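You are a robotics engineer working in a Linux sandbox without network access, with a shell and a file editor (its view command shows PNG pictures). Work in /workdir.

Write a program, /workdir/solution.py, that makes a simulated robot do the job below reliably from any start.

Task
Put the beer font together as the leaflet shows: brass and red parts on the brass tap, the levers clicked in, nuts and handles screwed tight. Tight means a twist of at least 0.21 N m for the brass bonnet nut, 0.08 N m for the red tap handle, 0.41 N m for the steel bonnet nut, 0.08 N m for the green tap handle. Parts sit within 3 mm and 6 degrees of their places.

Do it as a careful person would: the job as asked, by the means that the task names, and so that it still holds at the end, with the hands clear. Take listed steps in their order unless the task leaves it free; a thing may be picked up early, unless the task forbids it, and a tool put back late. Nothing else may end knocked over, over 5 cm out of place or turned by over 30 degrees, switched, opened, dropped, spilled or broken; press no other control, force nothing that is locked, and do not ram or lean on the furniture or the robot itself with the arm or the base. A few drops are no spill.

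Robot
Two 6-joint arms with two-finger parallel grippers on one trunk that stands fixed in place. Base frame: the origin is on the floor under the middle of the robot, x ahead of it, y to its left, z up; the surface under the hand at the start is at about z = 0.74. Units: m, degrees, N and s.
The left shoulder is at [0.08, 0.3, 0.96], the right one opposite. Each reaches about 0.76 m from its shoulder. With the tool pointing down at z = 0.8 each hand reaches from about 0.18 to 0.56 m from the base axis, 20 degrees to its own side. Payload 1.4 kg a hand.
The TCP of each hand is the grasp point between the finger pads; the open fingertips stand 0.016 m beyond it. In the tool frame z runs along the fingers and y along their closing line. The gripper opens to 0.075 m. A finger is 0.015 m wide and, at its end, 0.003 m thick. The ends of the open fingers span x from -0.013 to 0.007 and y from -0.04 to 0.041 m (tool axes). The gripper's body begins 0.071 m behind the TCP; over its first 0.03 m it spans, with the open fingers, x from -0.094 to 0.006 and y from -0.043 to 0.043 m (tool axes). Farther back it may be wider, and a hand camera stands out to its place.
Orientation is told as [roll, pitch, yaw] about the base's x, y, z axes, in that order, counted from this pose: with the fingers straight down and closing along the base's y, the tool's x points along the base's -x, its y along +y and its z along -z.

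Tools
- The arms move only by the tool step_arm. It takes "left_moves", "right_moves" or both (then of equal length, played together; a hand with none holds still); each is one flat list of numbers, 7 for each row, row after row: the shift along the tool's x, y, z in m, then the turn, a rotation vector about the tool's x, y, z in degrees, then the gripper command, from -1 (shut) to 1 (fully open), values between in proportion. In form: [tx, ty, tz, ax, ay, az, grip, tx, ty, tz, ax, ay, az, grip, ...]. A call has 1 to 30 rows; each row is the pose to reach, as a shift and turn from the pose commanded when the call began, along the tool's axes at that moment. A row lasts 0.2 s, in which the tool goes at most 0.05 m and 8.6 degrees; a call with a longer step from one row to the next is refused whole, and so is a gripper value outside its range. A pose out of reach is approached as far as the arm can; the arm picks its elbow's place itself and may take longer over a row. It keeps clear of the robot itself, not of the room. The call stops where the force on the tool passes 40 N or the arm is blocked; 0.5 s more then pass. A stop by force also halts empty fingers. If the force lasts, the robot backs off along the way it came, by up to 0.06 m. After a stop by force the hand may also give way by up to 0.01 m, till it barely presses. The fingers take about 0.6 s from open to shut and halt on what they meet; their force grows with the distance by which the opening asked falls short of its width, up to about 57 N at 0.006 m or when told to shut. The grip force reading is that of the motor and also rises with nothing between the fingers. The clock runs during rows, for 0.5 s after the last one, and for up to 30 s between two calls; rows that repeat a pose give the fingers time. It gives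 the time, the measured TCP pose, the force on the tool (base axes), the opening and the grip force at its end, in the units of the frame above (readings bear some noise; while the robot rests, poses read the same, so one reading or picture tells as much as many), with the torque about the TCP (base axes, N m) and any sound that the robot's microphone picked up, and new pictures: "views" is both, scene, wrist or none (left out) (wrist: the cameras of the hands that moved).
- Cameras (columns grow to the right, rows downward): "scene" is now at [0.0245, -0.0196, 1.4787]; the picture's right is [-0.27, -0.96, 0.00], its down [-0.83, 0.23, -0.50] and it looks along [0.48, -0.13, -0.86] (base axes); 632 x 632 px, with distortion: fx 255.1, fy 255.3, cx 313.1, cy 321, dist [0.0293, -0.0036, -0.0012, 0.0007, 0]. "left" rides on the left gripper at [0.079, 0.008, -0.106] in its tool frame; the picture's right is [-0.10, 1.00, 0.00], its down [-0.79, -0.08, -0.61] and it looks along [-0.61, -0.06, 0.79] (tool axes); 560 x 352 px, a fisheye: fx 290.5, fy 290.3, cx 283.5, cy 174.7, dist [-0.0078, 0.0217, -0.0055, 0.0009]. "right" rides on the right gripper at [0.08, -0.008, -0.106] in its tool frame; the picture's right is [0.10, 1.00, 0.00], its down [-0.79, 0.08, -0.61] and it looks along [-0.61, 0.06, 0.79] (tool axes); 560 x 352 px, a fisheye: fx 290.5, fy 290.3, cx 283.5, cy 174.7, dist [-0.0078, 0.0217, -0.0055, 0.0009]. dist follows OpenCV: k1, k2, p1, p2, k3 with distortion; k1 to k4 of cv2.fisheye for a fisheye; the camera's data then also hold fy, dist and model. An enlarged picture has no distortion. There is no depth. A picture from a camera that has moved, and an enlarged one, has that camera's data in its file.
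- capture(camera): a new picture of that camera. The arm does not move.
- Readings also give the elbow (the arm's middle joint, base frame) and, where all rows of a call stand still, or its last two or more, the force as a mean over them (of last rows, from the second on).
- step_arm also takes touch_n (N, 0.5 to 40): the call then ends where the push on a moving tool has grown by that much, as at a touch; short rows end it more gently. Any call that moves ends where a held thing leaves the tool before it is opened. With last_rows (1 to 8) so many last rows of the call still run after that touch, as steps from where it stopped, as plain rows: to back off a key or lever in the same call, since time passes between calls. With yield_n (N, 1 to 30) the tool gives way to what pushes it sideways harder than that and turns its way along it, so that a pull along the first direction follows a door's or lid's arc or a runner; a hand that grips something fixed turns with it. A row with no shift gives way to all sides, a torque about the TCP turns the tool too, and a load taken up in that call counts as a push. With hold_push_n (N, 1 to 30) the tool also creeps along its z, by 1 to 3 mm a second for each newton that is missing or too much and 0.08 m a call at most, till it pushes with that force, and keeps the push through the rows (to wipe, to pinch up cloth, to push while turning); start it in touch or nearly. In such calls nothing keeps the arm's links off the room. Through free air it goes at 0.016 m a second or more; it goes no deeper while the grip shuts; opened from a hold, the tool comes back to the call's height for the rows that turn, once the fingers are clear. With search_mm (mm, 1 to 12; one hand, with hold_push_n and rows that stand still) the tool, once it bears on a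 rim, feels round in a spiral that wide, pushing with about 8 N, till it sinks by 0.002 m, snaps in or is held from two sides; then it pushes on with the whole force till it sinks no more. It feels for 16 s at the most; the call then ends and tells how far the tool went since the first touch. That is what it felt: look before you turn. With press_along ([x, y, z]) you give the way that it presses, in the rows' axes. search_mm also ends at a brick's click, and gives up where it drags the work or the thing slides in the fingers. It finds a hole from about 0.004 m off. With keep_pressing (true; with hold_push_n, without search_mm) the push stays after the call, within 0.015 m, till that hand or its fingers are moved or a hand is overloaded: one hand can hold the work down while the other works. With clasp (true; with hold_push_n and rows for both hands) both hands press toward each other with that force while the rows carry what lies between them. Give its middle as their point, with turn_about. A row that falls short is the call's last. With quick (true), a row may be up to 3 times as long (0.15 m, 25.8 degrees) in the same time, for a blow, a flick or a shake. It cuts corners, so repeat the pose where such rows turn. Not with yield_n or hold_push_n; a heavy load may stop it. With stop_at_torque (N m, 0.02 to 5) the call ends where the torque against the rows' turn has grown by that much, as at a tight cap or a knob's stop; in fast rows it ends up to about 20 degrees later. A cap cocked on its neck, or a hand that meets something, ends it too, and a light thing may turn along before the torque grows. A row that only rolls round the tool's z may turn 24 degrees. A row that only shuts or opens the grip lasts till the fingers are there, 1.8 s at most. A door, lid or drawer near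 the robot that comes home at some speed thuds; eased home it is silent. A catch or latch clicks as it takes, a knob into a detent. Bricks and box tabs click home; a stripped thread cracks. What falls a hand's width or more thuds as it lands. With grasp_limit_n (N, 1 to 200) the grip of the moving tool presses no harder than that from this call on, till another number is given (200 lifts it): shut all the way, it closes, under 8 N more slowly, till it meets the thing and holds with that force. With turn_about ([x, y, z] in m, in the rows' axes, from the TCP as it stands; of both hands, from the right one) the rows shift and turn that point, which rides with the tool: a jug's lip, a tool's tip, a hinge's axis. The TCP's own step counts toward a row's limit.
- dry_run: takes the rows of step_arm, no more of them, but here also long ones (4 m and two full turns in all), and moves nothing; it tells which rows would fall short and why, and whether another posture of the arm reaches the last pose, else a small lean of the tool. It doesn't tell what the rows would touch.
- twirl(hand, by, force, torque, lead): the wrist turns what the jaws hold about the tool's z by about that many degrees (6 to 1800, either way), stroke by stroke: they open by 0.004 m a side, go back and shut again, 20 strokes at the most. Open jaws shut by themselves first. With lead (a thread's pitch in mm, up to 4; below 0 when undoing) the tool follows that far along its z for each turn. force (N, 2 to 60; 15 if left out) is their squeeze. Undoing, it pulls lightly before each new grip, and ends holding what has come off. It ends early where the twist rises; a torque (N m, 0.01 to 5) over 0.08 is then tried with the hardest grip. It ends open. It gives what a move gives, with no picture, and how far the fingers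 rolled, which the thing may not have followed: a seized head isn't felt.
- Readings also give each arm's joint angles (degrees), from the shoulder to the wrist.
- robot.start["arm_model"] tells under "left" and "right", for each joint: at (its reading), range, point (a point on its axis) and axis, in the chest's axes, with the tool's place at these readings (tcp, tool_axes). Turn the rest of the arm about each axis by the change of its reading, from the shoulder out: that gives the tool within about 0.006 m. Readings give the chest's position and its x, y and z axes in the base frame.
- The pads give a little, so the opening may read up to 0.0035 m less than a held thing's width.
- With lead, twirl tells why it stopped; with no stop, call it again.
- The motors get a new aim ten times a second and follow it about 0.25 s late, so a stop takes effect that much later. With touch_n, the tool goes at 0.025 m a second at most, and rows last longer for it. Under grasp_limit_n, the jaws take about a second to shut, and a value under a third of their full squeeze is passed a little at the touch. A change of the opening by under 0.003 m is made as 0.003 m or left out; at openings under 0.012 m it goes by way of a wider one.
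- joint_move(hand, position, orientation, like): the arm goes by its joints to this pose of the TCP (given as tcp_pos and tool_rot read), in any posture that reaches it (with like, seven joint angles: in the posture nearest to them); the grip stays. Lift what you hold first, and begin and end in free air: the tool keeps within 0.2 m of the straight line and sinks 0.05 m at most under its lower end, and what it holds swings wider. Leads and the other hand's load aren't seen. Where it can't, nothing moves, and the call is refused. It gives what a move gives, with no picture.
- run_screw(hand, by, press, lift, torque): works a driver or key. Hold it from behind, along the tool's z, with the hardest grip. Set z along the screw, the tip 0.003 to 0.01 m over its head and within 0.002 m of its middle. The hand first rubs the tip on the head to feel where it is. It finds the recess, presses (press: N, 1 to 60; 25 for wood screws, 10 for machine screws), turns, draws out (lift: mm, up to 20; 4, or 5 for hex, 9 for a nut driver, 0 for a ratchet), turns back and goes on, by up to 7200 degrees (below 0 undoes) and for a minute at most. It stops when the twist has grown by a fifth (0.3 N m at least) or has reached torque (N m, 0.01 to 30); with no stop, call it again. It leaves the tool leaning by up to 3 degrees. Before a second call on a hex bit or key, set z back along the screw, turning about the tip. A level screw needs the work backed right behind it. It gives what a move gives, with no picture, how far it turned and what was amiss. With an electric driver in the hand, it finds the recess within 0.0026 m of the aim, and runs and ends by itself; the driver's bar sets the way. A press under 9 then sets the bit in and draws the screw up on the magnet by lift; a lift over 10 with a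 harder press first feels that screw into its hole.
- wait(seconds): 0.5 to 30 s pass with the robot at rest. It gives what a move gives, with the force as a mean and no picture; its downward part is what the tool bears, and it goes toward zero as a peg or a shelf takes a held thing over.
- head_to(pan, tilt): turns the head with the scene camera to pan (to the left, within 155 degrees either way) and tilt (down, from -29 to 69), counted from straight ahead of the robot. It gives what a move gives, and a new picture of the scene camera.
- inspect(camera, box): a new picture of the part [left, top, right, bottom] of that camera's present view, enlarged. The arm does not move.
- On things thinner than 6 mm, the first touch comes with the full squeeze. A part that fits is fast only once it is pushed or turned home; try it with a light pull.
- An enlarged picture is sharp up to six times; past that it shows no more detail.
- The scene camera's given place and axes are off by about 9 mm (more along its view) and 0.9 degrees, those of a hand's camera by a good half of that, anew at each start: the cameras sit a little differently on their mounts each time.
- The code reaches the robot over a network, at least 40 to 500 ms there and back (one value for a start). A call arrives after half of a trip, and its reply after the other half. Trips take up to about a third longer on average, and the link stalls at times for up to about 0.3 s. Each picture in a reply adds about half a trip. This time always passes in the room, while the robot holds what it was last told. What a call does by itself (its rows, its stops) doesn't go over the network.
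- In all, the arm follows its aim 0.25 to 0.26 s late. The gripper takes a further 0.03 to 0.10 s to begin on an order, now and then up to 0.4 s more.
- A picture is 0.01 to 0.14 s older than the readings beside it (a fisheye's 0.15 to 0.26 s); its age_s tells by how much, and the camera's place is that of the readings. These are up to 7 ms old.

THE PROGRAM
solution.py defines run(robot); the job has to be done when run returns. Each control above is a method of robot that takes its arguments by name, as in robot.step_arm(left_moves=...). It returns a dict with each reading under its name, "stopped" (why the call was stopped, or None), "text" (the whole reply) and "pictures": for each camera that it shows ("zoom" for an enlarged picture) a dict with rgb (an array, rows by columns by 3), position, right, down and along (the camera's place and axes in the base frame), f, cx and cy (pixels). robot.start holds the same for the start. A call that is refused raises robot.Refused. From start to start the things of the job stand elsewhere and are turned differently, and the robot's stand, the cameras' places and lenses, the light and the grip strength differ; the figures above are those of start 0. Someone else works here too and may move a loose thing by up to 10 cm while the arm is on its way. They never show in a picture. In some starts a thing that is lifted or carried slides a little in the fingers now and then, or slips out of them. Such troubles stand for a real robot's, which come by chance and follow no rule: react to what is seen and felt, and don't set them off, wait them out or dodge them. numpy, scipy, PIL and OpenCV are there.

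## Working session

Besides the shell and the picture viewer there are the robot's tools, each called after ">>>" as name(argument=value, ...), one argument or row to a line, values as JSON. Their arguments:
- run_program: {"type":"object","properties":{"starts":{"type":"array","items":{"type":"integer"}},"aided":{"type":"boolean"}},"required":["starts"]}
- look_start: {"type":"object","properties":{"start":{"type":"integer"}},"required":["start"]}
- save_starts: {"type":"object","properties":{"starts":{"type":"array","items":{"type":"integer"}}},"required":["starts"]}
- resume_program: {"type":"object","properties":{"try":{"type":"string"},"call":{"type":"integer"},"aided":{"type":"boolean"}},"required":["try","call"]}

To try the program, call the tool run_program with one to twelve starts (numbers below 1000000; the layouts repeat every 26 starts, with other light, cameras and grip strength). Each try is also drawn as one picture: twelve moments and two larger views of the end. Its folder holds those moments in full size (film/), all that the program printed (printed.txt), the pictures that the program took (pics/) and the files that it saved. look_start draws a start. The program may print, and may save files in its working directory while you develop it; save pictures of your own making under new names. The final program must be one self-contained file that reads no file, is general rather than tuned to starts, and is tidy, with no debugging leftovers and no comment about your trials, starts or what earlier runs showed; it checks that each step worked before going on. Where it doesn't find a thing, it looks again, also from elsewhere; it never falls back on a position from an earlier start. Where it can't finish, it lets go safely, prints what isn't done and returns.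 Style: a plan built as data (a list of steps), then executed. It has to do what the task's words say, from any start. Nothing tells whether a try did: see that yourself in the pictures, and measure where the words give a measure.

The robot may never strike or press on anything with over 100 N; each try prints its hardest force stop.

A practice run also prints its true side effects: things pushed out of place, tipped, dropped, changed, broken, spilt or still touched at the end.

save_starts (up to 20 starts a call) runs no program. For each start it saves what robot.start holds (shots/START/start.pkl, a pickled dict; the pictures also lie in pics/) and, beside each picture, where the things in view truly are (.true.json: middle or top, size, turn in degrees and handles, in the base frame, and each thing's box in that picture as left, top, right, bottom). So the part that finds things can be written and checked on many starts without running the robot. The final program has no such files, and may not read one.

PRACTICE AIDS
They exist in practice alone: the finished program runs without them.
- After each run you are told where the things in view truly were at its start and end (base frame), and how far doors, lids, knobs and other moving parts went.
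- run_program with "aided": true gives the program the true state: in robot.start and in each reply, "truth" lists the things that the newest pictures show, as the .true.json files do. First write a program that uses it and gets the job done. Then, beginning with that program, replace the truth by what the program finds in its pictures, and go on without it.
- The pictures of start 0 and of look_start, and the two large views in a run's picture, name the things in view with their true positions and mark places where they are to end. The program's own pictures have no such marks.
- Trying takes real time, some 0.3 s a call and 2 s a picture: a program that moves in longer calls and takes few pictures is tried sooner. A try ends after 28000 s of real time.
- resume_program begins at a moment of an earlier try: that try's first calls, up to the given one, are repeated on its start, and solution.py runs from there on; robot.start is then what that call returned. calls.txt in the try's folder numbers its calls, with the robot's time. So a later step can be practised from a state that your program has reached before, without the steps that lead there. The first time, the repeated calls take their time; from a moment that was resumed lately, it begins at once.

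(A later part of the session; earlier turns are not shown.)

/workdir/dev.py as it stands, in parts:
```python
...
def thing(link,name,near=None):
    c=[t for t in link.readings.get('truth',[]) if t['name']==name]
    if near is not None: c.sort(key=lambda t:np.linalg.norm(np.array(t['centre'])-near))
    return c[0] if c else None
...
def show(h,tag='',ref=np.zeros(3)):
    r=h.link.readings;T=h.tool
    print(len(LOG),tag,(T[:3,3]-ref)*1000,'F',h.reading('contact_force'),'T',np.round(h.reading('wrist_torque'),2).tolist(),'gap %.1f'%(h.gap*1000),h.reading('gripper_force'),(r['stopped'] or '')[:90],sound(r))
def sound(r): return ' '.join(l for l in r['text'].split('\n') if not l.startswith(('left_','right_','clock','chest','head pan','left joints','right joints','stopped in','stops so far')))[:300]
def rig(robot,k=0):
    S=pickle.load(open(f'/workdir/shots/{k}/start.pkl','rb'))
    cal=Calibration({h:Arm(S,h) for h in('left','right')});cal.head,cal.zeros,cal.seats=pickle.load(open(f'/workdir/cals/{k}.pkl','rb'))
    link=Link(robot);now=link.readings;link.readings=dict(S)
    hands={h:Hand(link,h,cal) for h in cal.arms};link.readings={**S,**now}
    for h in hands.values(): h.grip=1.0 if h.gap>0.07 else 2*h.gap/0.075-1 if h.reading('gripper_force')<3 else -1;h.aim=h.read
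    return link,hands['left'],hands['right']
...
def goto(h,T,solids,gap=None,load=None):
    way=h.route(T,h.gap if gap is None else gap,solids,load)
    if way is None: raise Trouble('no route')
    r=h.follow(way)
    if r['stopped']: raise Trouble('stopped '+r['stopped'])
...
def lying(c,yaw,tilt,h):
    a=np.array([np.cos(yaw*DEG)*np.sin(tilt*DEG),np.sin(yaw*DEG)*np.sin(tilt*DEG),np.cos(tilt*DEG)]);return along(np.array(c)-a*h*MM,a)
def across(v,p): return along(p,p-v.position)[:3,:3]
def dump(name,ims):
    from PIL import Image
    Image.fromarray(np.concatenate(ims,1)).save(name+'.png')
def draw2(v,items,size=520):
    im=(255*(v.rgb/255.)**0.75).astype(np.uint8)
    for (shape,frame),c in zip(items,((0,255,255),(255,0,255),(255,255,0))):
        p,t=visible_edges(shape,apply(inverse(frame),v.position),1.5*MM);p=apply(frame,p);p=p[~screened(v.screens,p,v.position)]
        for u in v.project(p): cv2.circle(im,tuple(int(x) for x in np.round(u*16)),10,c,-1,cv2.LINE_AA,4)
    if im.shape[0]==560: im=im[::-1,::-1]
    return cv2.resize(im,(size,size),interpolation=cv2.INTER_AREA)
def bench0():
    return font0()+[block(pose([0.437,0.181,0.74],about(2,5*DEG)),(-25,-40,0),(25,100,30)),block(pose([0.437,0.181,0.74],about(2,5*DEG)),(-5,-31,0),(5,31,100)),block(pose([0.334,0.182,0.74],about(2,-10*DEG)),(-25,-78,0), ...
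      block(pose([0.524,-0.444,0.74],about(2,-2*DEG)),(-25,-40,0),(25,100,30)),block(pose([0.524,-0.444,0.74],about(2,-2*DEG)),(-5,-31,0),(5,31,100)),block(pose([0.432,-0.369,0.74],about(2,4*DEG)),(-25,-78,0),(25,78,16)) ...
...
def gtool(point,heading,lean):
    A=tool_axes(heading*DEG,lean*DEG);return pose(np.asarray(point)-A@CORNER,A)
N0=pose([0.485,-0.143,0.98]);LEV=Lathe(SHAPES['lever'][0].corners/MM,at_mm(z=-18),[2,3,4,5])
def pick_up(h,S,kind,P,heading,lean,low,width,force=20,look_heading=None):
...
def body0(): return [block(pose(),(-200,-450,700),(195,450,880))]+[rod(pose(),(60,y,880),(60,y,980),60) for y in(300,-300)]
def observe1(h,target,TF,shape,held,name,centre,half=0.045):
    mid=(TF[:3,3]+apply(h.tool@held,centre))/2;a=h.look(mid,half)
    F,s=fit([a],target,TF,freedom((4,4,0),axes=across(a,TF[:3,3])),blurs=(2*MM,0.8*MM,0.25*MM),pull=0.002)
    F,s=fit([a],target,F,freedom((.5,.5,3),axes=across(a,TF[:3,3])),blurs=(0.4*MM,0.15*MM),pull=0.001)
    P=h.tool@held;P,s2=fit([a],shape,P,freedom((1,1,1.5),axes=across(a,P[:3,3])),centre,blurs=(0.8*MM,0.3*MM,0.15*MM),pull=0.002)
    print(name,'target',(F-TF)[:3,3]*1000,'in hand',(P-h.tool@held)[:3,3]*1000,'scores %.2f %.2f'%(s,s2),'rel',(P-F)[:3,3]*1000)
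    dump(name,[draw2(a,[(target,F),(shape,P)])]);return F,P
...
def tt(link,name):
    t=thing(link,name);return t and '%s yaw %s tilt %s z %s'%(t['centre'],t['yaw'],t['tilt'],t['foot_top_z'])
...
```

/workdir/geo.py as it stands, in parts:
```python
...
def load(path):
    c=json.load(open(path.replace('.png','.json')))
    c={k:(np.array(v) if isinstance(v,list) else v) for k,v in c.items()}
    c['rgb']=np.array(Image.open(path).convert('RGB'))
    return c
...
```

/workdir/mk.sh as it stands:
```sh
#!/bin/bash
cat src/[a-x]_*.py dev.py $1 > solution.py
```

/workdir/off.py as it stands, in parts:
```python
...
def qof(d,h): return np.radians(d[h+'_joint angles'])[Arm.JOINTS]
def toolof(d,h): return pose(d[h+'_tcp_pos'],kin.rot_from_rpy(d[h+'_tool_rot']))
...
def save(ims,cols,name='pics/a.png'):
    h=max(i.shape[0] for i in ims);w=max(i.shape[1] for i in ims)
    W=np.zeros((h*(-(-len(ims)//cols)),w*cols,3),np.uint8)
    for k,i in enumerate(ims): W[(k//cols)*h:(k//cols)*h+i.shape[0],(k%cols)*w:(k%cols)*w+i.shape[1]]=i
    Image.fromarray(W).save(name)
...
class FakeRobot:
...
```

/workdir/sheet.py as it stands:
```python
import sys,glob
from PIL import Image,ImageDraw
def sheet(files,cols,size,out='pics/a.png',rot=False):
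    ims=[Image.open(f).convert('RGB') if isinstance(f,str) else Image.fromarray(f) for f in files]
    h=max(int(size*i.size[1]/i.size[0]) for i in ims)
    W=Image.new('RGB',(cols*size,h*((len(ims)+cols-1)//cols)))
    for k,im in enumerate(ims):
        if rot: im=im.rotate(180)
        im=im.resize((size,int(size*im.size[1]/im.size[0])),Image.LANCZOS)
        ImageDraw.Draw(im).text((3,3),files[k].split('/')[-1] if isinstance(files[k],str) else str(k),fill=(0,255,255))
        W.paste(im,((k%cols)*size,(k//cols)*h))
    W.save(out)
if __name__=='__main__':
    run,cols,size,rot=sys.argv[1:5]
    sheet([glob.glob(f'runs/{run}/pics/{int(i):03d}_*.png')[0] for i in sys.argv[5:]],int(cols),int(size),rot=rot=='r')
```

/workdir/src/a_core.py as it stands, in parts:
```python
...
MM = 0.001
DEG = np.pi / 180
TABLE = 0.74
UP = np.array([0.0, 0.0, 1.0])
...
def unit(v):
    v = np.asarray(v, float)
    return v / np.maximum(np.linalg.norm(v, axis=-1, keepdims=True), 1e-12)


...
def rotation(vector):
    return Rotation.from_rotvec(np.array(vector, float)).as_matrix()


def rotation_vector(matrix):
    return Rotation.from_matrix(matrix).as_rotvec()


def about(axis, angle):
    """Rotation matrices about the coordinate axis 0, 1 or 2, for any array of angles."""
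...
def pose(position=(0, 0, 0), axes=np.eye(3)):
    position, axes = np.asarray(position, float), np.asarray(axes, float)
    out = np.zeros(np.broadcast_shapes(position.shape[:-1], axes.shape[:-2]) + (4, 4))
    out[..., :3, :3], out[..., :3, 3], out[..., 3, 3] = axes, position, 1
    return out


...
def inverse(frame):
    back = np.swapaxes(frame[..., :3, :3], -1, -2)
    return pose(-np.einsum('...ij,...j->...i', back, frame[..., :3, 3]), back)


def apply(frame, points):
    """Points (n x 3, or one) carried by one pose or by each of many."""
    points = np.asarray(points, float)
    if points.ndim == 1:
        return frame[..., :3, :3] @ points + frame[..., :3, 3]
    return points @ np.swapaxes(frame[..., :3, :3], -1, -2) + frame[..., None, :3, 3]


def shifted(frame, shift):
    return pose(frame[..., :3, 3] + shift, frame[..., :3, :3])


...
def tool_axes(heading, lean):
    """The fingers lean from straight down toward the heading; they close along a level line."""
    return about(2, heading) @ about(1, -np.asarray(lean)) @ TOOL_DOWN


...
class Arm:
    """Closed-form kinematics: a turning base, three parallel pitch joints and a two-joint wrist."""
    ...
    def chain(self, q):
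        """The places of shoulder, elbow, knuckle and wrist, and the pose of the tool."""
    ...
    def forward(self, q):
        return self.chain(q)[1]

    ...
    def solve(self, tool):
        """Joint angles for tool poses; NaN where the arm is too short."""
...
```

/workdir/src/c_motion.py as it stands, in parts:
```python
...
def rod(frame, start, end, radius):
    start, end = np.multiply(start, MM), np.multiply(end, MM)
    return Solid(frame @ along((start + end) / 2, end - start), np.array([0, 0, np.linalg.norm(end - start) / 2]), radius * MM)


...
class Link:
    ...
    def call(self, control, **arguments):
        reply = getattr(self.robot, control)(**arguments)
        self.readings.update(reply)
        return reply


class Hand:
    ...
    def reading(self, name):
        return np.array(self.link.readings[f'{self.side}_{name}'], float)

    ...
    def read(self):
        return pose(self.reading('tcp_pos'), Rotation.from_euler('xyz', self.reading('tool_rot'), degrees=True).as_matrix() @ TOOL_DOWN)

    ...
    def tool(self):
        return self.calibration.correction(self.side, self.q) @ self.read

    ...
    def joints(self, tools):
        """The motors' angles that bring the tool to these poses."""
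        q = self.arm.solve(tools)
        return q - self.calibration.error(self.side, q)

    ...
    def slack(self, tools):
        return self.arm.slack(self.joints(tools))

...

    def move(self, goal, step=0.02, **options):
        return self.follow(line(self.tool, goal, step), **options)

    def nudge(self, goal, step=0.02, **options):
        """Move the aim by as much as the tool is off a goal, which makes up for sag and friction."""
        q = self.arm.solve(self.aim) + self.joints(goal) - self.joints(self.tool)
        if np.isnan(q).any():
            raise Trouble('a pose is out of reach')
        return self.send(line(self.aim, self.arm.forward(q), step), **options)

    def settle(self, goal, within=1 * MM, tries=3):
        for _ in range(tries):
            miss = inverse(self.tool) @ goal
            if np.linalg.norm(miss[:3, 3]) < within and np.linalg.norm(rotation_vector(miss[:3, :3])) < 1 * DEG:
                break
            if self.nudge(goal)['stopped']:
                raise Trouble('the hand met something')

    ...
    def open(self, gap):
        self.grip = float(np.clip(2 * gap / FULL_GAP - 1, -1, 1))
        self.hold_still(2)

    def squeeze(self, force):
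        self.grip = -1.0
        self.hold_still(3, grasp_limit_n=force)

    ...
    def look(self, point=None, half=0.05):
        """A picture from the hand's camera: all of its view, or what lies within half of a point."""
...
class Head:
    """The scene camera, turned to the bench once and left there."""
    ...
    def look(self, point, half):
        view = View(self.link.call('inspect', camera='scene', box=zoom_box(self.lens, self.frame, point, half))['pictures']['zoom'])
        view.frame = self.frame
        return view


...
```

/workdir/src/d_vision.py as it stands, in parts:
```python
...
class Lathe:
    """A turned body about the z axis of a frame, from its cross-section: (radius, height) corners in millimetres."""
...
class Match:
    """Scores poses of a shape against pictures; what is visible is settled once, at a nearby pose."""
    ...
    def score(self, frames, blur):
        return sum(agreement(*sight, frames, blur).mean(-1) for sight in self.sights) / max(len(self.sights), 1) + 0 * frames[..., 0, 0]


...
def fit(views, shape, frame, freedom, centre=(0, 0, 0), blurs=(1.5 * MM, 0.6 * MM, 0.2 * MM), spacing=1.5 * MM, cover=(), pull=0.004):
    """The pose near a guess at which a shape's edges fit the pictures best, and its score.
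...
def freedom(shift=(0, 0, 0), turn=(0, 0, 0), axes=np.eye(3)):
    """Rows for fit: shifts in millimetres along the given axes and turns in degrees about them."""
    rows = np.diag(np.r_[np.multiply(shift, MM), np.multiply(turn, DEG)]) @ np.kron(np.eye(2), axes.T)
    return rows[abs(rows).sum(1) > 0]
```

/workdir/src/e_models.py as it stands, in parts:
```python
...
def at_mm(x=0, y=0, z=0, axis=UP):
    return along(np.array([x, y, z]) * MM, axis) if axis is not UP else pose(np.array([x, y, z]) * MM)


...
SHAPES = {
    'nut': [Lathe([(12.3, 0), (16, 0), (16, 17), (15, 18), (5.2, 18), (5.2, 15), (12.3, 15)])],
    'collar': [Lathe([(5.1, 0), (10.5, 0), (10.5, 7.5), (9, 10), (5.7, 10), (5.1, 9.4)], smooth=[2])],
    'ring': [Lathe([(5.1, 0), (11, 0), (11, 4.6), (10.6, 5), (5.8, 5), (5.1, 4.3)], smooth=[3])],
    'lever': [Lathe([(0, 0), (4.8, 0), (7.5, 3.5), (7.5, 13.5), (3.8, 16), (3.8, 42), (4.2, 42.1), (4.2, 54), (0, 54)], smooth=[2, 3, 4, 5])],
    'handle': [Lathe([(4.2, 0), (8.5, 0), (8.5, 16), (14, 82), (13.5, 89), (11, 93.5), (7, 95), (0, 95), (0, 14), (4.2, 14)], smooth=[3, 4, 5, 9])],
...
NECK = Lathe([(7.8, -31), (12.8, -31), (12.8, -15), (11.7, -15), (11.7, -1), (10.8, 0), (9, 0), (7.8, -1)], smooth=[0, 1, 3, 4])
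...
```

>>> resume_program(
  try="018_start0",
  call=169,
  aided=true,
)

```text
start 0: the program ran to its end; ended at 282 s after 29 calls; force stops 0; side effects: bf steel nut is still touched; picture: runs/019_start0/film.png
truly, at the start (base frame, m): white bearing ring middle [0.328, 0.184, 0.767], turned 79.0 degrees; brass collar middle [0.313, 0.025, 0.745], turned 40.0 degrees; red beer badge middle [0.432, 0.171, 0.797], turned -86.0 degrees; white bearing ring middle [0.42, -0.368, 0.767], turned 93.0 degrees; steel collar middle [0.272, -0.469, 0.745], turned -36.0 degrees; green beer badge middle [0.509, -0.449, 0.797], turned -93.0 degrees; brass tap lever middle [0.538, 0.062, 0.746], turned 10.0 degrees; brass bonnet nut middle [0.346, 0.3, 0.749], turned -43.0 degrees; red tap handle middle [0.535, 0.22, 0.752], turned 13.0 degrees; steel tap lever middle [0.326, -0.475, 0.746], turned -112.0 degrees; steel bonnet nut middle [0.305, -0.027, 0.749], turned -13.0 degrees; green tap handle middle [0.355, -0.199, 0.752], turned -176.0 degrees; steel parts holder middle [0.42, -0.373, 0.757], turned -87.0 degrees; red badge holder middle [0.43, 0.2, 0.755], turned -86.0 degrees; brass parts holder middle [0.327, 0.179, 0.757], turned -101.0 degrees; green badge holder middle [0.511, -0.419, 0.755], turned -93.0 degrees
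truly, at the end (base frame, m): white bearing ring middle [0.328, 0.184, 0.767], turned 79.0 degrees; brass collar middle [0.313, 0.025, 0.745], turned 40.0 degrees; red beer badge middle [0.432, 0.171, 0.797], turned -86.0 degrees; steel collar middle [0.272, -0.469, 0.745], turned -36.0 degrees; green beer badge middle [0.509, -0.449, 0.797], turned -93.0 degrees; brass tap lever middle [0.538, 0.062, 0.746], turned 10.0 degrees; brass bonnet nut middle [0.346, 0.3, 0.749], turned -43.0 degrees; red tap handle middle [0.535, 0.22, 0.752], turned 13.0 degrees; steel tap lever middle [0.478, -0.152, 0.985], turned -125.0 degrees; steel bonnet nut middle [0.478, -0.152, 0.977], turned -37.0 degrees; green tap handle middle [0.355, -0.199, 0.752], turned -176.0 degrees; folded teal t-shirt middle [0.207, 0.601, 0.79], turned -90.0 degrees; folded teal t-shirt middle [0.206, 0.596, 0.77], turned -89.0 degrees; folded teal t-shirt middle [0.211, 0.602, 0.75], turned -91.0 degrees; steel parts holder middle [0.42, -0.373, 0.757], turned -87.0 degrees; leaflet middle [0.624, -0.435, 0.888], turned -90.0 degrees
[ 487.9 -149.5  971. ] 64.60527419860054
2 turned -34 tw 0.03 [0.478, -0.152, 0.978] yaw -171.0 tilt 0 z [0.969, 0.987]  
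6 turned -34 tw 0.02 [0.478, -0.152, 0.977] yaw 90.0 tilt 0 z [0.968, 0.986]  
10 turned -34 tw -0.03 [0.478, -0.152, 0.977] yaw -9.0 tilt 0 z [0.968, 0.986] stopped in row 17 (right hand): the torque grew by the amount asked; the commanded pose is now the measured one 
13 regrip 56.8
15 cmd -3 hand -1.9 tw 0.16 [2.2 0.  1.5]  yaw -11.0 tilt 0 z [0.968, 0.986]  
16 cmd -6 hand -4.6 tw 0.21 [1.1 0.  1.6]  yaw -13.0 tilt 0 z [0.968, 0.986]  
17 cmd -9 hand -7.5 tw 0.22 [ 0.1 -0.3  2.8]  yaw -15.0 tilt 0 z [0.968, 0.986]  
18 cmd -12 hand -10.0 tw 0.33 [-0.1 -0.5  1.2]  yaw -17.0 tilt 0 z [0.968, 0.986]  
19 cmd -15 hand -12.4 tw 0.42 [ 0.1 -0.5  1.6]  yaw -19.0 tilt 0 z [0.968, 0.986]  
20 cmd -18 hand -15.3 tw 0.45 [ 0.7 -1.5 -0.1]  yaw -21.0 tilt 0 z [0.968, 0.986]  
21 cmd -21 hand -17.8 tw 0.52 [ 1.  -1.2  1.1]  yaw -23.0 tilt 0 z [0.968, 0.986]  
22 cmd -24 hand -20.4 tw 0.64 [-0.4 -1.7 -0.4]  yaw -25.0 tilt 0 z [0.968, 0.986]  
23 cmd -27 hand -23.1 tw 0.69 [ 0.  -1.7  0.4]  yaw -27.0 tilt 0 z [0.968, 0.986]  
24 cmd -30 hand -25.8 tw 0.82 [ 1.5 -1.2  2.3]  yaw -29.0 tilt 0 z [0.968, 0.986]  
25 cmd -33 hand -28.3 tw 0.88 [ 0.3 -1.6  0.1]  yaw -31.0 tilt 0 z [0.968, 0.986]  
26 cmd -36 hand -30.8 tw 0.95 [ 0.  -1.9 -0.3]  yaw -33.0 tilt 0 z [0.968, 0.986]  
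27 cmd -39 hand -33.6 tw 0.84 [ 2.6 -0.4  4. ]  yaw -34.0 tilt 0 z [0.968, 0.986]  
28 cmd -42 hand -35.9 tw 1.09 [ 1.  -2.1  0.3]  yaw -36.0 tilt 0 z [0.968, 0.986]  
29 cmd -45 hand -39.9 tw 0.91 [-0.5 -1.6  1.2]  yaw -37.0 tilt 0 z [0.968, 0.986]
```

```bash
cd /workdir; cat >> dev.py <<'E'
NUT=Lathe(SHAPES['nut'][0].corners/MM,at_mm(z=-8));COL=Lathe(SHAPES['collar'][0].corners/MM,at_mm(z=10),[2])
def locate(h,name,xy,heading,S):
    goto(h,gtool([*xy,0.80],heading,0),S);h.link.call('wait',seconds=2);h.look();c=thing(h.link,name)['centre'];print('truth',name,c);return np.array(c)
E
cat > e8.py <<'E'
def main(robot):
    link,L,R=rig(robot);S=bench0()+body0();h=R
    h.open(0.05);h.move(h.tool@pose([0,0,-0.05]))
    S.append(rod(N0,(0,0,0),(0,0,34),5))
    c=locate(h,'steel collar',(0.286,-0.469),-70,S)
    held=pick_up(h,S,'collar',pose([c[0]+0.014,c[1],0.74]),-70,42,0.0005,0.021,30);print(tt(link,'steel collar'))
    T=pose(N0[:3,3]+[0,0,0.036+0.006],about(2,115*DEG))@inverse(held)
    goto(h,shifted(T,UP*0.015),S);h.settle(T);show(h,'over',N0[:3,3]);link.call('wait',seconds=0.5)
    for k in range(3):
        F,P=observe1(h,[NUT,LEV],N0,SHAPES['collar'],held,f'obs{k}',(0,0,0.005));print(tt(link,'steel collar'))
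        h.nudge(shifted(h.tool,F[:3,3]+[0,0,0.039]-P[:3,3]));link.call('wait',seconds=0.5)
    T=h.tool
    for dz in(8,16,24,28):
        h.nudge(shifted(T,-UP*dz*MM),0.003);show(h,'down %d'%dz,T[:3,3]);print(tt(link,'steel collar'))
    h.open(0.04);h.move(h.tool@pose([0,0,-0.04]));v=h.look(N0[:3,3]+[0,0,0.01],0.045);print(tt(link,'steel collar'))
    F,s=fit([v],[NUT,LEV,COL],N0,freedom((4,4,2),axes=across(v,N0[:3,3])),blurs=(2*MM,0.8*MM,0.25*MM));dump('end',[draw2(v,[([NUT,LEV,COL],F)])])
E
./mk.sh e8.py; tail -9 runs/019_start0/calls.txt|head -2
```

```text
190 271.8 s step_arm
191 273.0 s step_arm
```

>>> resume_program(
  try="019_start0",
  call=191,
  aided=true,
)

```text
start 0: the program ran to its end; ended at 324 s after 42 calls; force stops 0; side effects: none; picture: runs/020_start0/film.png
truly, at the start (base frame, m): white bearing ring middle [0.328, 0.184, 0.767], turned 79.0 degrees; brass collar middle [0.313, 0.025, 0.745], turned 40.0 degrees; red beer badge middle [0.432, 0.171, 0.797], turned -86.0 degrees; white bearing ring middle [0.42, -0.368, 0.767], turned 93.0 degrees; steel collar middle [0.272, -0.469, 0.745], turned -36.0 degrees; green beer badge middle [0.509, -0.449, 0.797], turned -93.0 degrees; brass tap lever middle [0.538, 0.062, 0.746], turned 10.0 degrees; brass bonnet nut middle [0.346, 0.3, 0.749], turned -43.0 degrees; red tap handle middle [0.535, 0.22, 0.752], turned 13.0 degrees; steel tap lever middle [0.326, -0.475, 0.746], turned -112.0 degrees; steel bonnet nut middle [0.305, -0.027, 0.749], turned -13.0 degrees; green tap handle middle [0.355, -0.199, 0.752], turned -176.0 degrees; steel parts holder middle [0.42, -0.373, 0.757], turned -87.0 degrees; red badge holder middle [0.43, 0.2, 0.755], turned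 -86.0 degrees; brass parts holder middle [0.327, 0.179, 0.757], turned -101.0 degrees; green badge holder middle [0.511, -0.419, 0.755], turned -93.0 degrees
truly, at the end (base frame, m): white bearing ring middle [0.328, 0.184, 0.767], turned 79.0 degrees; brass collar middle [0.313, 0.025, 0.745], turned 40.0 degrees; red beer badge middle [0.432, 0.171, 0.797], turned -86.0 degrees; steel collar middle [0.478, -0.152, 0.991], turned 78.0 degrees; green beer badge middle [0.509, -0.449, 0.797], turned -93.0 degrees; brass tap lever middle [0.538, 0.062, 0.746], turned 10.0 degrees; brass bonnet nut middle [0.346, 0.3, 0.749], turned -43.0 degrees; red tap handle middle [0.535, 0.22, 0.752], turned 13.0 degrees; steel tap lever middle [0.478, -0.152, 0.985], turned -125.0 degrees; steel bonnet nut middle [0.478, -0.152, 0.977], turned -25.0 degrees; green tap handle middle [0.355, -0.199, 0.752], turned -176.0 degrees; folded teal t-shirt middle [0.207, 0.601, 0.79], turned -90.0 degrees; folded teal t-shirt middle [0.206, 0.596, 0.77], turned -89.0 degrees; folded teal t-shirt middle [0.211, 0.602, 0.75], turned -91.0 degrees; steel parts holder middle [0.42, -0.373, 0.757], turned -87.0 degrees; leaflet middle [0.624, -0.435, 0.888], turned -90.0 degrees
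truth steel collar [0.272, -0.469, 0.745]
top look [-0.2  0.2  0. ] 0.70
side look [-0.4  0.3  1.3] 0.59
19 down [-0.6  0.3 -0.5] F [-0.4 -0.2 -0.9] T [0.05, 0.01, -0.05] gap 41.0 0.1  
20 grip [ 0.1  1.5 -0.8] F [ 0.8  1.2 -0.5] T [-0.03, -0.02, -0.01] gap 19.7 28.6  
21 up [-18.9  11.8  38.1] F [-0.5  0.  -0.5] T [0.0, 0.0, -0.02] gap 19.7 28.0  
held look [ 0.2 -0.9 -0.5] [  3.4 -10.2  56.3] 0.49
[0.255, -0.46, 0.785] yaw -41.0 tilt 1 z [0.779, 0.79]
25 over [-5.8 -5.4 57.9] F [-0.2 -0.1  0.7] T [-0.02, 0.02, -0.02] gap 19.7 27.8  
obs0 target [ 2.7 -3.3 -1.8] in hand [0.4 0.2 1.5] scores 0.35 0.51 rel [-2.4  4.  45.2]
[0.475, -0.148, 1.026] yaw 78.0 tilt 1 z [1.021, 1.032]
obs1 target [ 3.1 -5.1 -2.3] in hand [0.2 0.  1.6] scores 0.38 0.51 rel [-1.2  2.8 39.8]
[0.477, -0.149, 1.021] yaw 78.0 tilt 1 z [1.016, 1.026]
obs2 target [ 2.8 -5.1 -1.8] in hand [0.2 0.2 1.6] scores 0.36 0.50 rel [ 0.7 -0.1 38.2]
[0.479, -0.152, 1.019] yaw 78.0 tilt 1 z [1.014, 1.025]
36 down 8 [-0.3  0.2 -7.8] F [ 1.2 -0.5  0.5] T [0.01, 0.01, 0.0] gap 19.7 28.3  
[0.478, -0.153, 1.012] yaw 78.0 tilt 1 z [1.006, 1.017]
37 down 16 [ -0.4   0.2 -16.7] F [ 1.2  0.6 -0.3] T [-0.03, 0.02, -0.03] gap 19.7 27.7  
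[0.478, -0.152, 1.003] yaw 78.0 tilt 1 z [0.997, 1.008]
38 down 24 [  0.5   0.3 -21.7] F [-0.5 -0.3 -0.1] T [-0.02, 0.04, -0.02] gap 19.7 28.1  
[0.478, -0.152, 0.998] yaw 78.0 tilt 1 z [0.993, 1.003]
39 down 28 [  0.2  -0.1 -28.2] F [0.7 0.1 2. ] T [-0.01, 0.01, -0.01] gap 19.7 27.9  
[0.478, -0.152, 0.991] yaw 78.0 tilt 1 z [0.986, 0.996]
[0.478, -0.152, 0.991] yaw 78.0 tilt 0 z [0.986, 0.996]
```

```bash
cd /workdir; python3 - <<'E'
import pickle
L=pickle.load(open('runs/020_start0/log.pkl','rb'))
for d in L[19:21]:
    print(d['right_joint angles'],[l for l in d['text'].split('\n') if not l.startswith(('left','right_','chest','head'))])
E
cat >> dev.py <<'E'
def find_lying(v,kind,c,mid,tilt):
    best=[]
    for yaw in range(0,360,15):
        P=lying(c,yaw,tilt,mid);m=Match([v],SHAPES[kind],P,2*MM);d=np.array([[x,y,0] for x in(-4,0,4) for y in(-4,0,4)])*MM;s=m.score(shifted(P,d),2*MM);best.append((s.max(),yaw,d[s.argmax()]))
    best.sort(key=lambda b:-b[0]);out=[]
    for s,yaw,d in best[:4]: out.append(fit([v],SHAPES[kind],lying(c+d,yaw,tilt,mid),freedom((3,3,0),(0,0,6)),(0,0,mid*MM)))
    out.sort(key=lambda o:-o[1]);print([round(o[1],2) for o in out]);return out[0][0]
E
cat > e8.py <<'E'
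def main(robot):
    link,L,R=rig(robot);S=bench0()+body0();h=R;head=Head(link,L.calibration);sh=SHAPES['handle']
    h.move(h.tool@pose([0,0,-0.03]))
    S.append(rod(N0,(0,0,0),(0,0,34),5))
    c=locate(h,'green tap handle',(0.365,-0.197),0,S);c=c+[0.01,0.002,0]
    v=h.look(c,0.07);P=find_lying(v,'handle',c,47.5,87);a=P[:3,2];yaw=np.arctan2(a[1],a[0])/DEG;print('yaw',yaw);im=[draw2(v,[(sh,P)])]
    A=tool_axes(yaw*DEG,0);g=apply(P,[0,0,0.0115]);G=pose([g[0],g[1],TABLE+0.018],A);print('slack',h.slack(G)/DEG,L.slack(G)/DEG)
    dump('pick',im)
    h.open(0.036);goto(h,shifted(G,UP*0.03),S);h.settle(shifted(G,UP*0.03));link.call('wait',seconds=0.5)
    v=h.look(apply(P,[0,0,0.03]),0.06);P,s=fit([v],sh,P,freedom((3,3,0),(0,0,3)),(0,0,0.0475));im+=[draw2(v,[(sh,P)])]
    a=P[:3,2];yaw=np.arctan2(a[1],a[0])/DEG;A=tool_axes(yaw*DEG,0);g=apply(P,[0,0,0.0115]);G=pose([g[0],g[1],TABLE+0.018],A)
    h.move(G,0.008);h.settle(G,0.6*MM);h.squeeze(40);show(h,'grip',G[:3,3]);held=inverse(h.tool)@P
    h.move(shifted(h.tool,UP*0.05),0.008);link.call('wait',seconds=0.5)
    P=h.tool@held;v=h.look(apply(P,[0,0,0.03]),0.06);P1,s=fit([v],sh,P,freedom((2,1,2),(1,3,1),axes=h.tool[:3,:3]),(0,0,0.012));im+=[draw2(v,[(sh,P1)])];dump('pick',im)
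    held=inverse(h.tool)@P1;print(np.round(held,4).tolist(),s,tt(link,'green tap handle'))
    A=tool_axes(55*DEG,90*DEG);Pw=A@held[:3,:3];ax=np.cross(Pw[:,2],UP);Pw=rotation(unit(ax)*np.arcsin(np.linalg.norm(ax)))@Pw
    T=pose(N0[:3,3]+[0.002,-0.004,0.036+0.006],Pw)@inverse(held)
    goto(h,shifted(T,UP*0.015),S+[rod(N0,(0,0,0),(0,0,34),12)],load=np.c_[apply(held,[[0,0,z] for z in(0.01,0.03,0.05,0.07,0.085)]),[0.014]*5]);h.settle(T);show(h,'over',N0[:3,3]);link.call('wait',seconds=0.5)
    for k in range(3):
        F,P=observe1(h,[NECK,NUT,LEV,COL],N0,sh,held,f'obs{k}',(0,0,0.005));print(tt(link,'green tap handle'))
        h.nudge(shifted(h.tool,F[:3,3]+[0,0,0.039]-P[:3,3]));link.call('wait',seconds=0.5)
    T=h.tool
    for dz in(4,8,12,16):
        h.move(shifted(T,-UP*dz*MM),0.003);show(h,'down %d'%dz,T[:3,3]);print(tt(link,'green tap handle'))
        if h.reading('contact_force')[2]>3: break
E
./mk.sh e8.py; tail -1 runs/020_start0/calls.txt
```

```text
[-25.7, 17.2, 0.0, 158.3, -24.4, 116.6, 37.5] ['clock: 298.4', "right joints allow a turn about the tool's z of: [80.0, -30.0]", 'stops so far: 3, the hardest at 41 N']
[-24.5, 0.5, 0.0, 159.4, -6.1, 118.7, 42.5] ['clock: 300.3', "right joints allow a turn about the tool's z of: [50.0, -10.0]", 'stops so far: 3, the hardest at 41 N']
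233 323.4 s inspect
```

>>> resume_program(
  try="020_start0",
  call=233,
  aided=true,
)

```text
start 0: the program crashed; ended at 343 s after 13 calls; force stops 0; side effects: none; picture: runs/021_start0/film.png
truly, at the start (base frame, m): white bearing ring middle [0.328, 0.184, 0.767], turned 79.0 degrees; brass collar middle [0.313, 0.025, 0.745], turned 40.0 degrees; red beer badge middle [0.432, 0.171, 0.797], turned -86.0 degrees; white bearing ring middle [0.42, -0.368, 0.767], turned 93.0 degrees; steel collar middle [0.272, -0.469, 0.745], turned -36.0 degrees; green beer badge middle [0.509, -0.449, 0.797], turned -93.0 degrees; brass tap lever middle [0.538, 0.062, 0.746], turned 10.0 degrees; brass bonnet nut middle [0.346, 0.3, 0.749], turned -43.0 degrees; red tap handle middle [0.535, 0.22, 0.752], turned 13.0 degrees; steel tap lever middle [0.326, -0.475, 0.746], turned -112.0 degrees; steel bonnet nut middle [0.305, -0.027, 0.749], turned -13.0 degrees; green tap handle middle [0.355, -0.199, 0.752], turned -176.0 degrees; steel parts holder middle [0.42, -0.373, 0.757], turned -87.0 degrees; red badge holder middle [0.43, 0.2, 0.755], turned -86.0 degrees; brass parts holder middle [0.327, 0.179, 0.757], turned -101.0 degrees; green badge holder middle [0.511, -0.419, 0.755], turned -93.0 degrees
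truly, at the end (base frame, m): white bearing ring middle [0.328, 0.184, 0.767], turned 79.0 degrees; brass collar middle [0.313, 0.025, 0.745], turned 40.0 degrees; red beer badge middle [0.432, 0.171, 0.797], turned -86.0 degrees; steel collar middle [0.478, -0.152, 0.991], turned 78.0 degrees; brass tap lever middle [0.538, 0.062, 0.746], turned 10.0 degrees; brass bonnet nut middle [0.346, 0.3, 0.749], turned -43.0 degrees; red tap handle middle [0.535, 0.22, 0.752], turned 13.0 degrees; steel tap lever middle [0.478, -0.152, 0.985], turned -125.0 degrees; steel bonnet nut middle [0.478, -0.152, 0.977], turned -25.0 degrees; green tap handle middle [0.355, -0.199, 0.752], turned -176.0 degrees; folded teal t-shirt middle [0.207, 0.601, 0.79], turned -90.0 degrees; steel parts holder middle [0.42, -0.373, 0.757], turned -87.0 degrees; folded teal t-shirt middle [0.206, 0.596, 0.77], turned -89.0 degrees; folded teal t-shirt middle [0.211, 0.602, 0.75], turned -91.0 degrees; green badge holder middle [0.511, -0.419, 0.755], turned -93.0 degrees; brass parts holder middle [0.327, 0.179, 0.757], turned -101.0 degrees
truth green tap handle [0.355, -0.199, 0.752]
[0.42, 0.4, 0.31, 0.31]
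yaw -69.60571906152222
slack 29.75545465137917 -57.29577951308232
Traceback (most recent call last):
  File "solution.py", line 876, in run
    try: main(robot)
         ~~~~^^^^^^^
  File "solution.py", line 957, in main
    h.move(G,0.008);h.settle(G,0.6*MM);h.squeeze(40);show(h,'grip',G[:3,3]);held=inverse(h.tool)@P
                    ~~~~~~~~^^^^^^^^^^
  File "solution.py", line 574, in settle
    raise Trouble('the hand met something')
<run_path>.Trouble: the hand met something
```

```bash
cd /workdir; python3 - <<'E'
from off import *
L=pickle.load(open('runs/021_start0/log.pkl','rb'))
for d in L[6:]:
    print(d['n'],d['call'],d['right_tcp_pos'],d['right_tool_rot'],d['right_contact_force'],(d['stopped'] or '')[:100])
L=pickle.load(open('runs/020_start0/log.pkl','rb'))
S=FakeRobot().start;A=Arm(S,'right');T=toolof(L[19],'right');print(np.degrees(A.solve(T)),np.degrees(A.solve(shifted(T,UP*.04))))
print(np.array(L[20]['args']['right_moves']).reshape(-1,7)[-1])
import os
fs=sorted(glob.glob('runs/021_start0/pics/*.png'));print(fs)
save([np.array(Image.open('runs/021_start0/pick.png'))]+[cv2.resize(np.array(Image.open(fs[-1]).convert('RGB'))[::-1,::-1],(520,520))],2)
E
```

```text
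7 step_arm [0.3533, -0.2121, 0.819] [0.1, 5.3, -2.8] [0.1, -3.6, -1.5] 
8 step_arm [0.3423, -0.164, 0.7904] [-3.1, 1.6, -70.8] [1.4, -0.1, -0.2] 
9 step_arm [0.3434, -0.1635, 0.7898] [-3.2, 1.4, -71.5] [-0.2, -1.1, -0.1] 
10 wait [0.3431, -0.1636, 0.7895] [-3.2, 1.4, -71.6] [1.2, -0.1, 0.8] 
11 inspect [0.3431, -0.1636, 0.7895] [-3.2, 1.4, -71.6] [1.2, -0.1, 0.8] 
12 step_arm [0.342, -0.1674, 0.771] [-3.4, 1.4, -72.6] [0.0, 0.0, -0.4] stopped in row 4 (right hand): the arm was blocked (forearm on something outside); the commanded pos
13 step_arm [0.3421, -0.1684, 0.7634] [-3.5, 1.4, -73.3] [-0.1, 0.0, -0.6] stopped in row 1 (right hand): the arm was blocked; the commanded pose is now the measured one
[-25.69  17.15 158.29 -24.42 116.55  37.51] [-25.69   3.98 156.38  -9.35 116.55  37.51]
[-0.01 -0.01 -0.04  2.4   0.47  2.57 -1.  ]
['runs/021_start0/pics/281_zoom.png', 'runs/021_start0/pics/282_scene.png', 'runs/021_start0/pics/286_right.png', 'runs/021_start0/pics/287_zoom.png', 'runs/021_start0/pics/292_zoom.png']
```

View /workdir/pics/a.png

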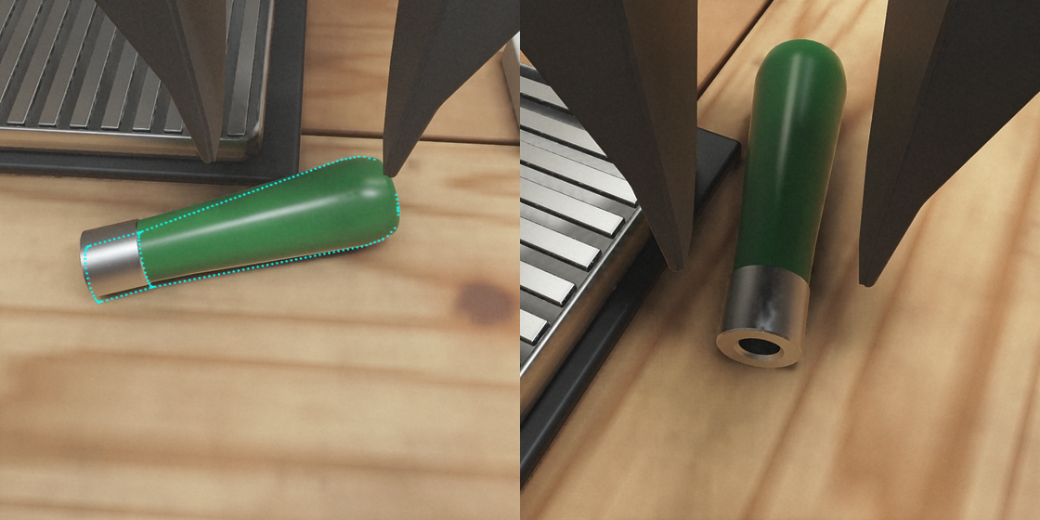

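```bash
cd /workdir; python3 - <<'E'
from off import *
L=pickle.load(open('runs/021_start0/log.pkl','rb'))
print([l for l in L[11]['text'].split('\n') if not l.startswith(('left','chest','head'))])
S=FakeRobot().start;A=Arm(S,'right');print(A.chain(qof(L[11],'right'))[0])
fs=sorted(glob.glob('runs/021_start0/film/*.png'));im=Image.open(fs[-1]);print(im.size)
im.crop((250,200,520,420)).resize((1080,880),Image.LANCZOS).save('pics/a.png')
E
```

```text
['clock: 341.6', 'right_tcp_pos: [0.342, -0.1674, 0.771]', 'right_tool_rot: [-3.4, 1.4, -72.6]', 'right_contact_force: [0.0, 0.0, -0.4]', 'right_wrist_torque: [0.01, 0.04, 0.01]', 'right_finger_gap: 0.0358', 'right_gripper_force: 0.0', 'right_joint angles: [16.3, 28.9, 0.0, 120.8, 33.7, 88.6, 88.8]', 'right_elbow: [0.202, -0.2589, 1.1911]', "right joints allow a turn about the tool's z of: [20.0, -220.0]", 'the right forearm leant on something, up to 26 N', 'stops so far: 4, the hardest at 41 N', 'stopped in row 4 (right hand): the arm was blocked (forearm on something outside); the commanded pose is now the measured one']
[[ 0.08 -0.29  0.96]
 [ 0.2  -0.26  1.19]
 [ 0.37 -0.21  1.01]
 [ 0.37 -0.21  0.94]]
(640, 400)
```

View /workdir/pics/a.png

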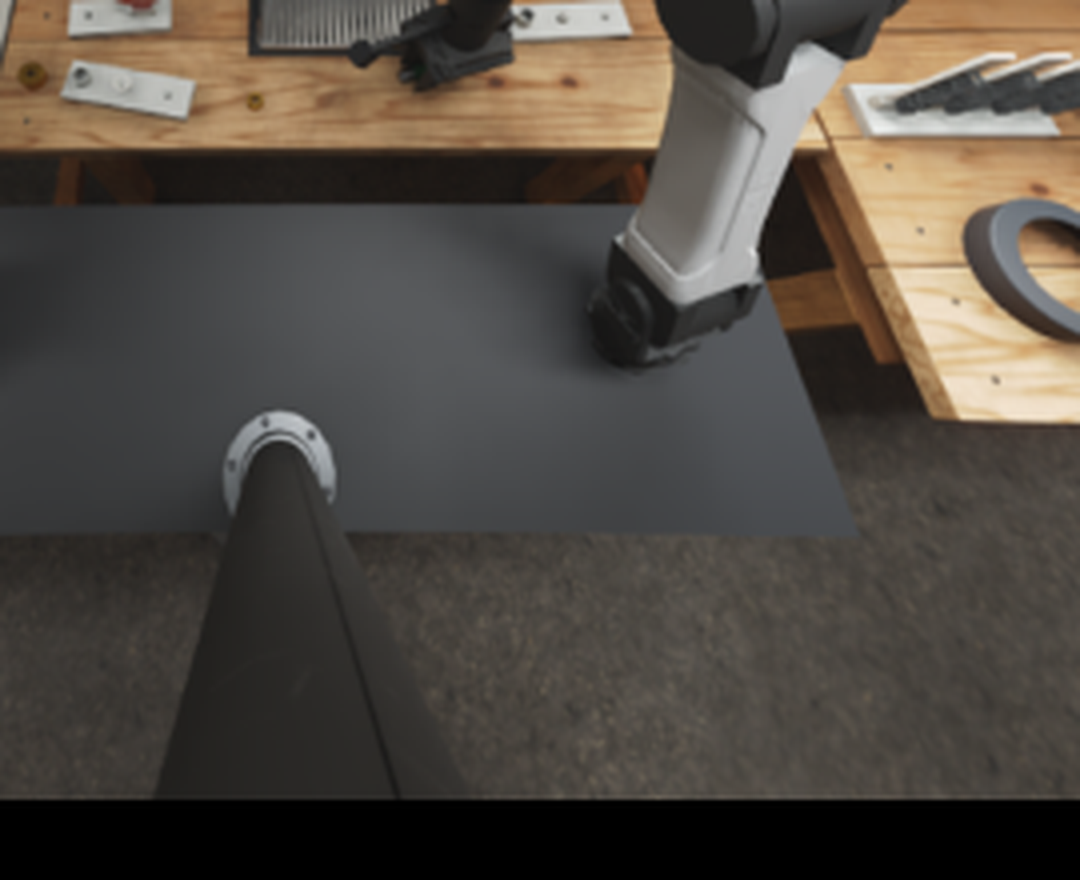

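```bash
cd /workdir; python3 - <<'E'
from off import *
fs=sorted(glob.glob('runs/021_start0/film/*.png'));im=Image.open(fs[-1])
im.crop((290,110,470,240)).resize((900,650),Image.LANCZOS).save('pics/a.png')
S=FakeRobot().start;m=S['arm_model']['right']
for k in range(7): print(m['at'][k],m['point'][k],m['axis'][k])
print(m['tcp'])
E
```

```text
-0.01 [0.06, -0.3, -0.0409] [0.0, 0.0, 1.0]
27.1 [0.08, -0.3, 0.0] [0.0002, 1.0, 0.0]
0.0 [0.08, -0.3, 0.0] [0.0, 0.0, 0.0]
92.79 [0.2003, -0.3, 0.235] [0.0002, 1.0, 0.0]
60.37 [0.4426, -0.3001, 0.165] [0.0002, 1.0, 0.0]
90.29 [0.4817, -0.3001, 0.0908] [-1.0, 0.0002, 0.0044]
-0.25 [0.4421, -0.3003, 0.0557] [-0.0044, -0.0051, -1.0]
[0.3975, -0.3011, -0.0751]
```

View /workdir/pics/a.png

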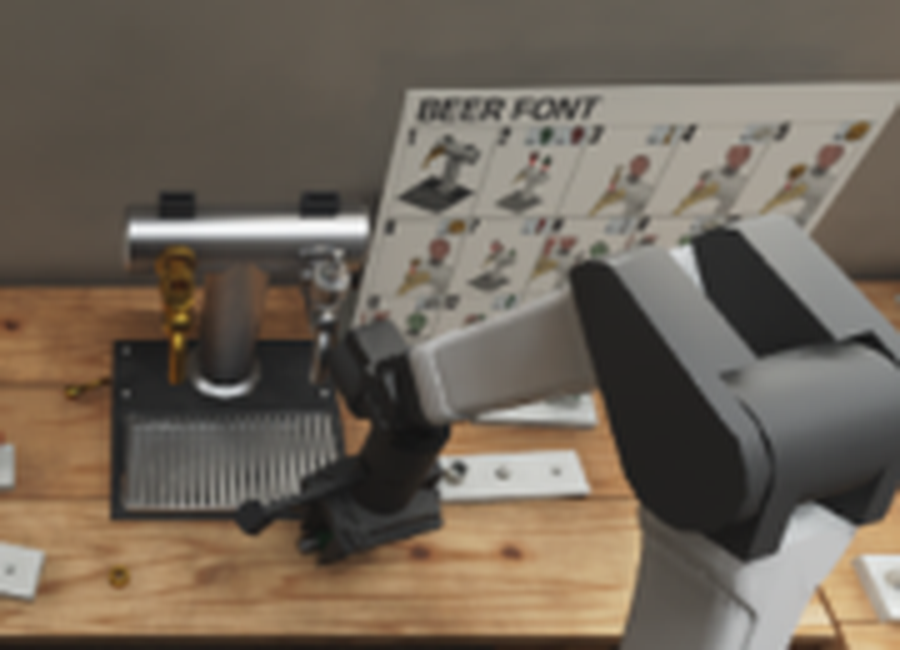

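```bash
cd /workdir; python3 - <<'E'
from off import *
L=pickle.load(open('runs/020_start0/log.pkl','rb'))
for d in L[10:21]:
    print(d['n'],d['call'],d['right_joint angles'],[l[:260] for l in d['text'].split('\n') if not l.startswith(('left','right_','chest','head','clock','stops','right joints'))] if d['call']=='step_arm' else '')
E
```

```text
11 step_arm [-26.4, 9.4, 0.0, 157.7, -16.5, 117.5, 37.3] []
12 step_arm [-25.5, 9.4, 0.0, 157.2, -16.1, 117.4, 37.3] []
13 step_arm [-25.3, 9.0, 0.0, 156.9, -14.7, 117.3, 38.0] []
14 wait [-25.4, 9.0, 0.0, 156.9, -14.7, 117.3, 38.0] 
15 inspect [-25.4, 9.0, 0.0, 156.9, -14.7, 117.3, 38.0] 
16 step_arm [-24.4, 14.8, 0.0, 161.4, -22.5, 119.4, 42.6] []
17 step_arm [-25.9, 17.1, 0.0, 158.6, -24.7, 117.8, 37.3] []
18 step_arm [-25.7, 17.2, 0.0, 157.9, -24.6, 117.1, 37.3] []
19 step_arm [-25.7, 17.2, 0.0, 158.3, -24.6, 117.0, 37.3] []
20 step_arm [-25.7, 17.2, 0.0, 158.3, -24.4, 116.6, 37.5] []
21 step_arm [-24.5, 0.5, 0.0, 159.4, -6.1, 118.7, 42.5] []
```

```bash
cd /workdir; python3 - <<'E'
from off import *
L=pickle.load(open('runs/020_start0/log.pkl','rb'))
aim=toolof(L[0],'right')
for d in L[1:21]:
    if d['call']!='step_arm': continue
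    rows=np.array(d['args']['right_moves']).reshape(-1,7);r=rows[-1];aim=aim@pose(r[:3],rotation(r[3:6]*DEG));m=inverse(aim)@toolof(d,'right')
    print(d['n'],len(rows),m[:3,3]*1000,rotation_vector(m[:3,:3])/DEG,[l[:400] for l in d['text'].split('\n') if not l.startswith(('left','right_','chest','head','clock','stops','right joints'))])
E
```

```text
2 3 [ 2.22 -0.33  1.82] [0.07 0.28 0.25] []
3 16 [ 2.02 -4.65 -0.6 ] [0.28 0.03 0.26] []
6 2 [ 2.57 -4.81 -0.47] [0.36 0.13 0.56] []
7 1 [ 2.85 -4.64 -1.61] [0.36 0.03 0.46] []
10 6 [ 2.52 -3.29 -2.05] [ 0.4   0.59 -0.04] []
11 2 [ 2.52 -5.18 -1.19] [0.71 0.43 0.47] []
12 1 [ 1.57 -4.31 -0.18] [ 0.55 -0.07  0.22] []
13 1 [ 1.8  -2.83 -1.05] [0.54 0.04 0.28] []
16 4 [ 0.7  -2.53 -1.57] [ 0.45 -0.    0.29] []
17 2 [ 2.24 -4.98 -2.41] [1.09 0.05 0.23] []
18 1 [ 0.41 -3.18 -1.79] [ 0.85 -0.2   0.16] []
19 1 [ 0.97 -3.79 -1.69] [ 0.75 -0.11 -0.02] []
20 3 [ 1.85 -2.72 -2.02] [0.41 0.2  0.06] []
21 6 [ 1.23 -2.7  -1.4 ] [0.41 0.17 0.38] []
```

```bash
cd /workdir; python3 - <<'E'
s=open('src/c_motion.py').read()
s=s.replace('''    def move(self, goal, step=0.02, **options):''','''    def reset_aim(self):
        """Rows count from the last aim, so set that to a known pose: the one that is read now."""
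        self.aim = self.read
        self.link.call('joint_move', hand=self.side, position=self.reading('tcp_pos').tolist(),
                       orientation=self.reading('tool_rot').tolist(), like=self.reading('joint angles').tolist())

    def move(self, goal, step=0.02, **options):''')
open('src/c_motion.py','w').write(s)
E
cat > e8.py <<'E'
def main(robot):
    link,L,R=rig(robot);S=bench0()+body0()+[rod(N0,(0,0,0),(0,0,34),5)];head=Head(link,L.calibration)
    R.move(R.tool@pose([0,0,-0.03]));t=link.readings['clock'];R.reset_aim();L.reset_aim();print(link.readings['clock']-t,sound(link.readings))
    goto(L,pose([0.33,0.08,1.08],tool_axes(-80*DEG,52*DEG)),S)
    for p,hd,ln in(([0.33,-0.3,0.88],0,0),([0.40,-0.33,1.08],0,90),([0.33,-0.25,0.9],70,45)):
        goto(R,pose(p,tool_axes(hd*DEG,ln*DEG)),S);link.call('wait',seconds=0.5);L.look();L.look(R.arm.chain(R.q)[0][3],0.17);head.look(R.arm.chain(R.q)[0][3],0.22)
    head.look([0.15,0,0.88],0.6)
    goto(R,pose([0.30,-0.15,0.92],tool_axes(0,0)),S)
    for name,goal in(('down at x.16',pose([0.16,-0.1,0.92],tool_axes(60*DEG,0))),):
        pass
    for x,y,z,hd,ln in((0.22,-0.1,0.80,0,0),(0.25,-0.1,0.77,0,0),(0.27,-0.1,0.77,0,0),(0.29,-0.1,0.77,0,0),(0.24,-0.1,0.77,90,0),(0.22,-0.1,0.77,90,0),(0.20,-0.1,0.77,90,0),(0.30,-0.1,0.75,0,45),(0.33,-0.1,0.75,0,45),(0.36,-0.1,0.75,0,45),(0.39,-0.1,0.75,0,45)):
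        T=R.arm.forward(R.joints(pose([x,y,z],tool_axes(hd*DEG,ln*DEG))));s=inverse(R.aim)@T
        r=link.call('dry_run',right_moves=[*s[:3,3],*np.degrees(rotation_vector(s[:3,:3])),1.0]);print((x,y,z,hd,ln),'%.0f'%(R.arm.slack(R.arm.solve(T))/DEG),r['text'][:200])
E
./mk.sh e8.py
```

```text
(no output)
```

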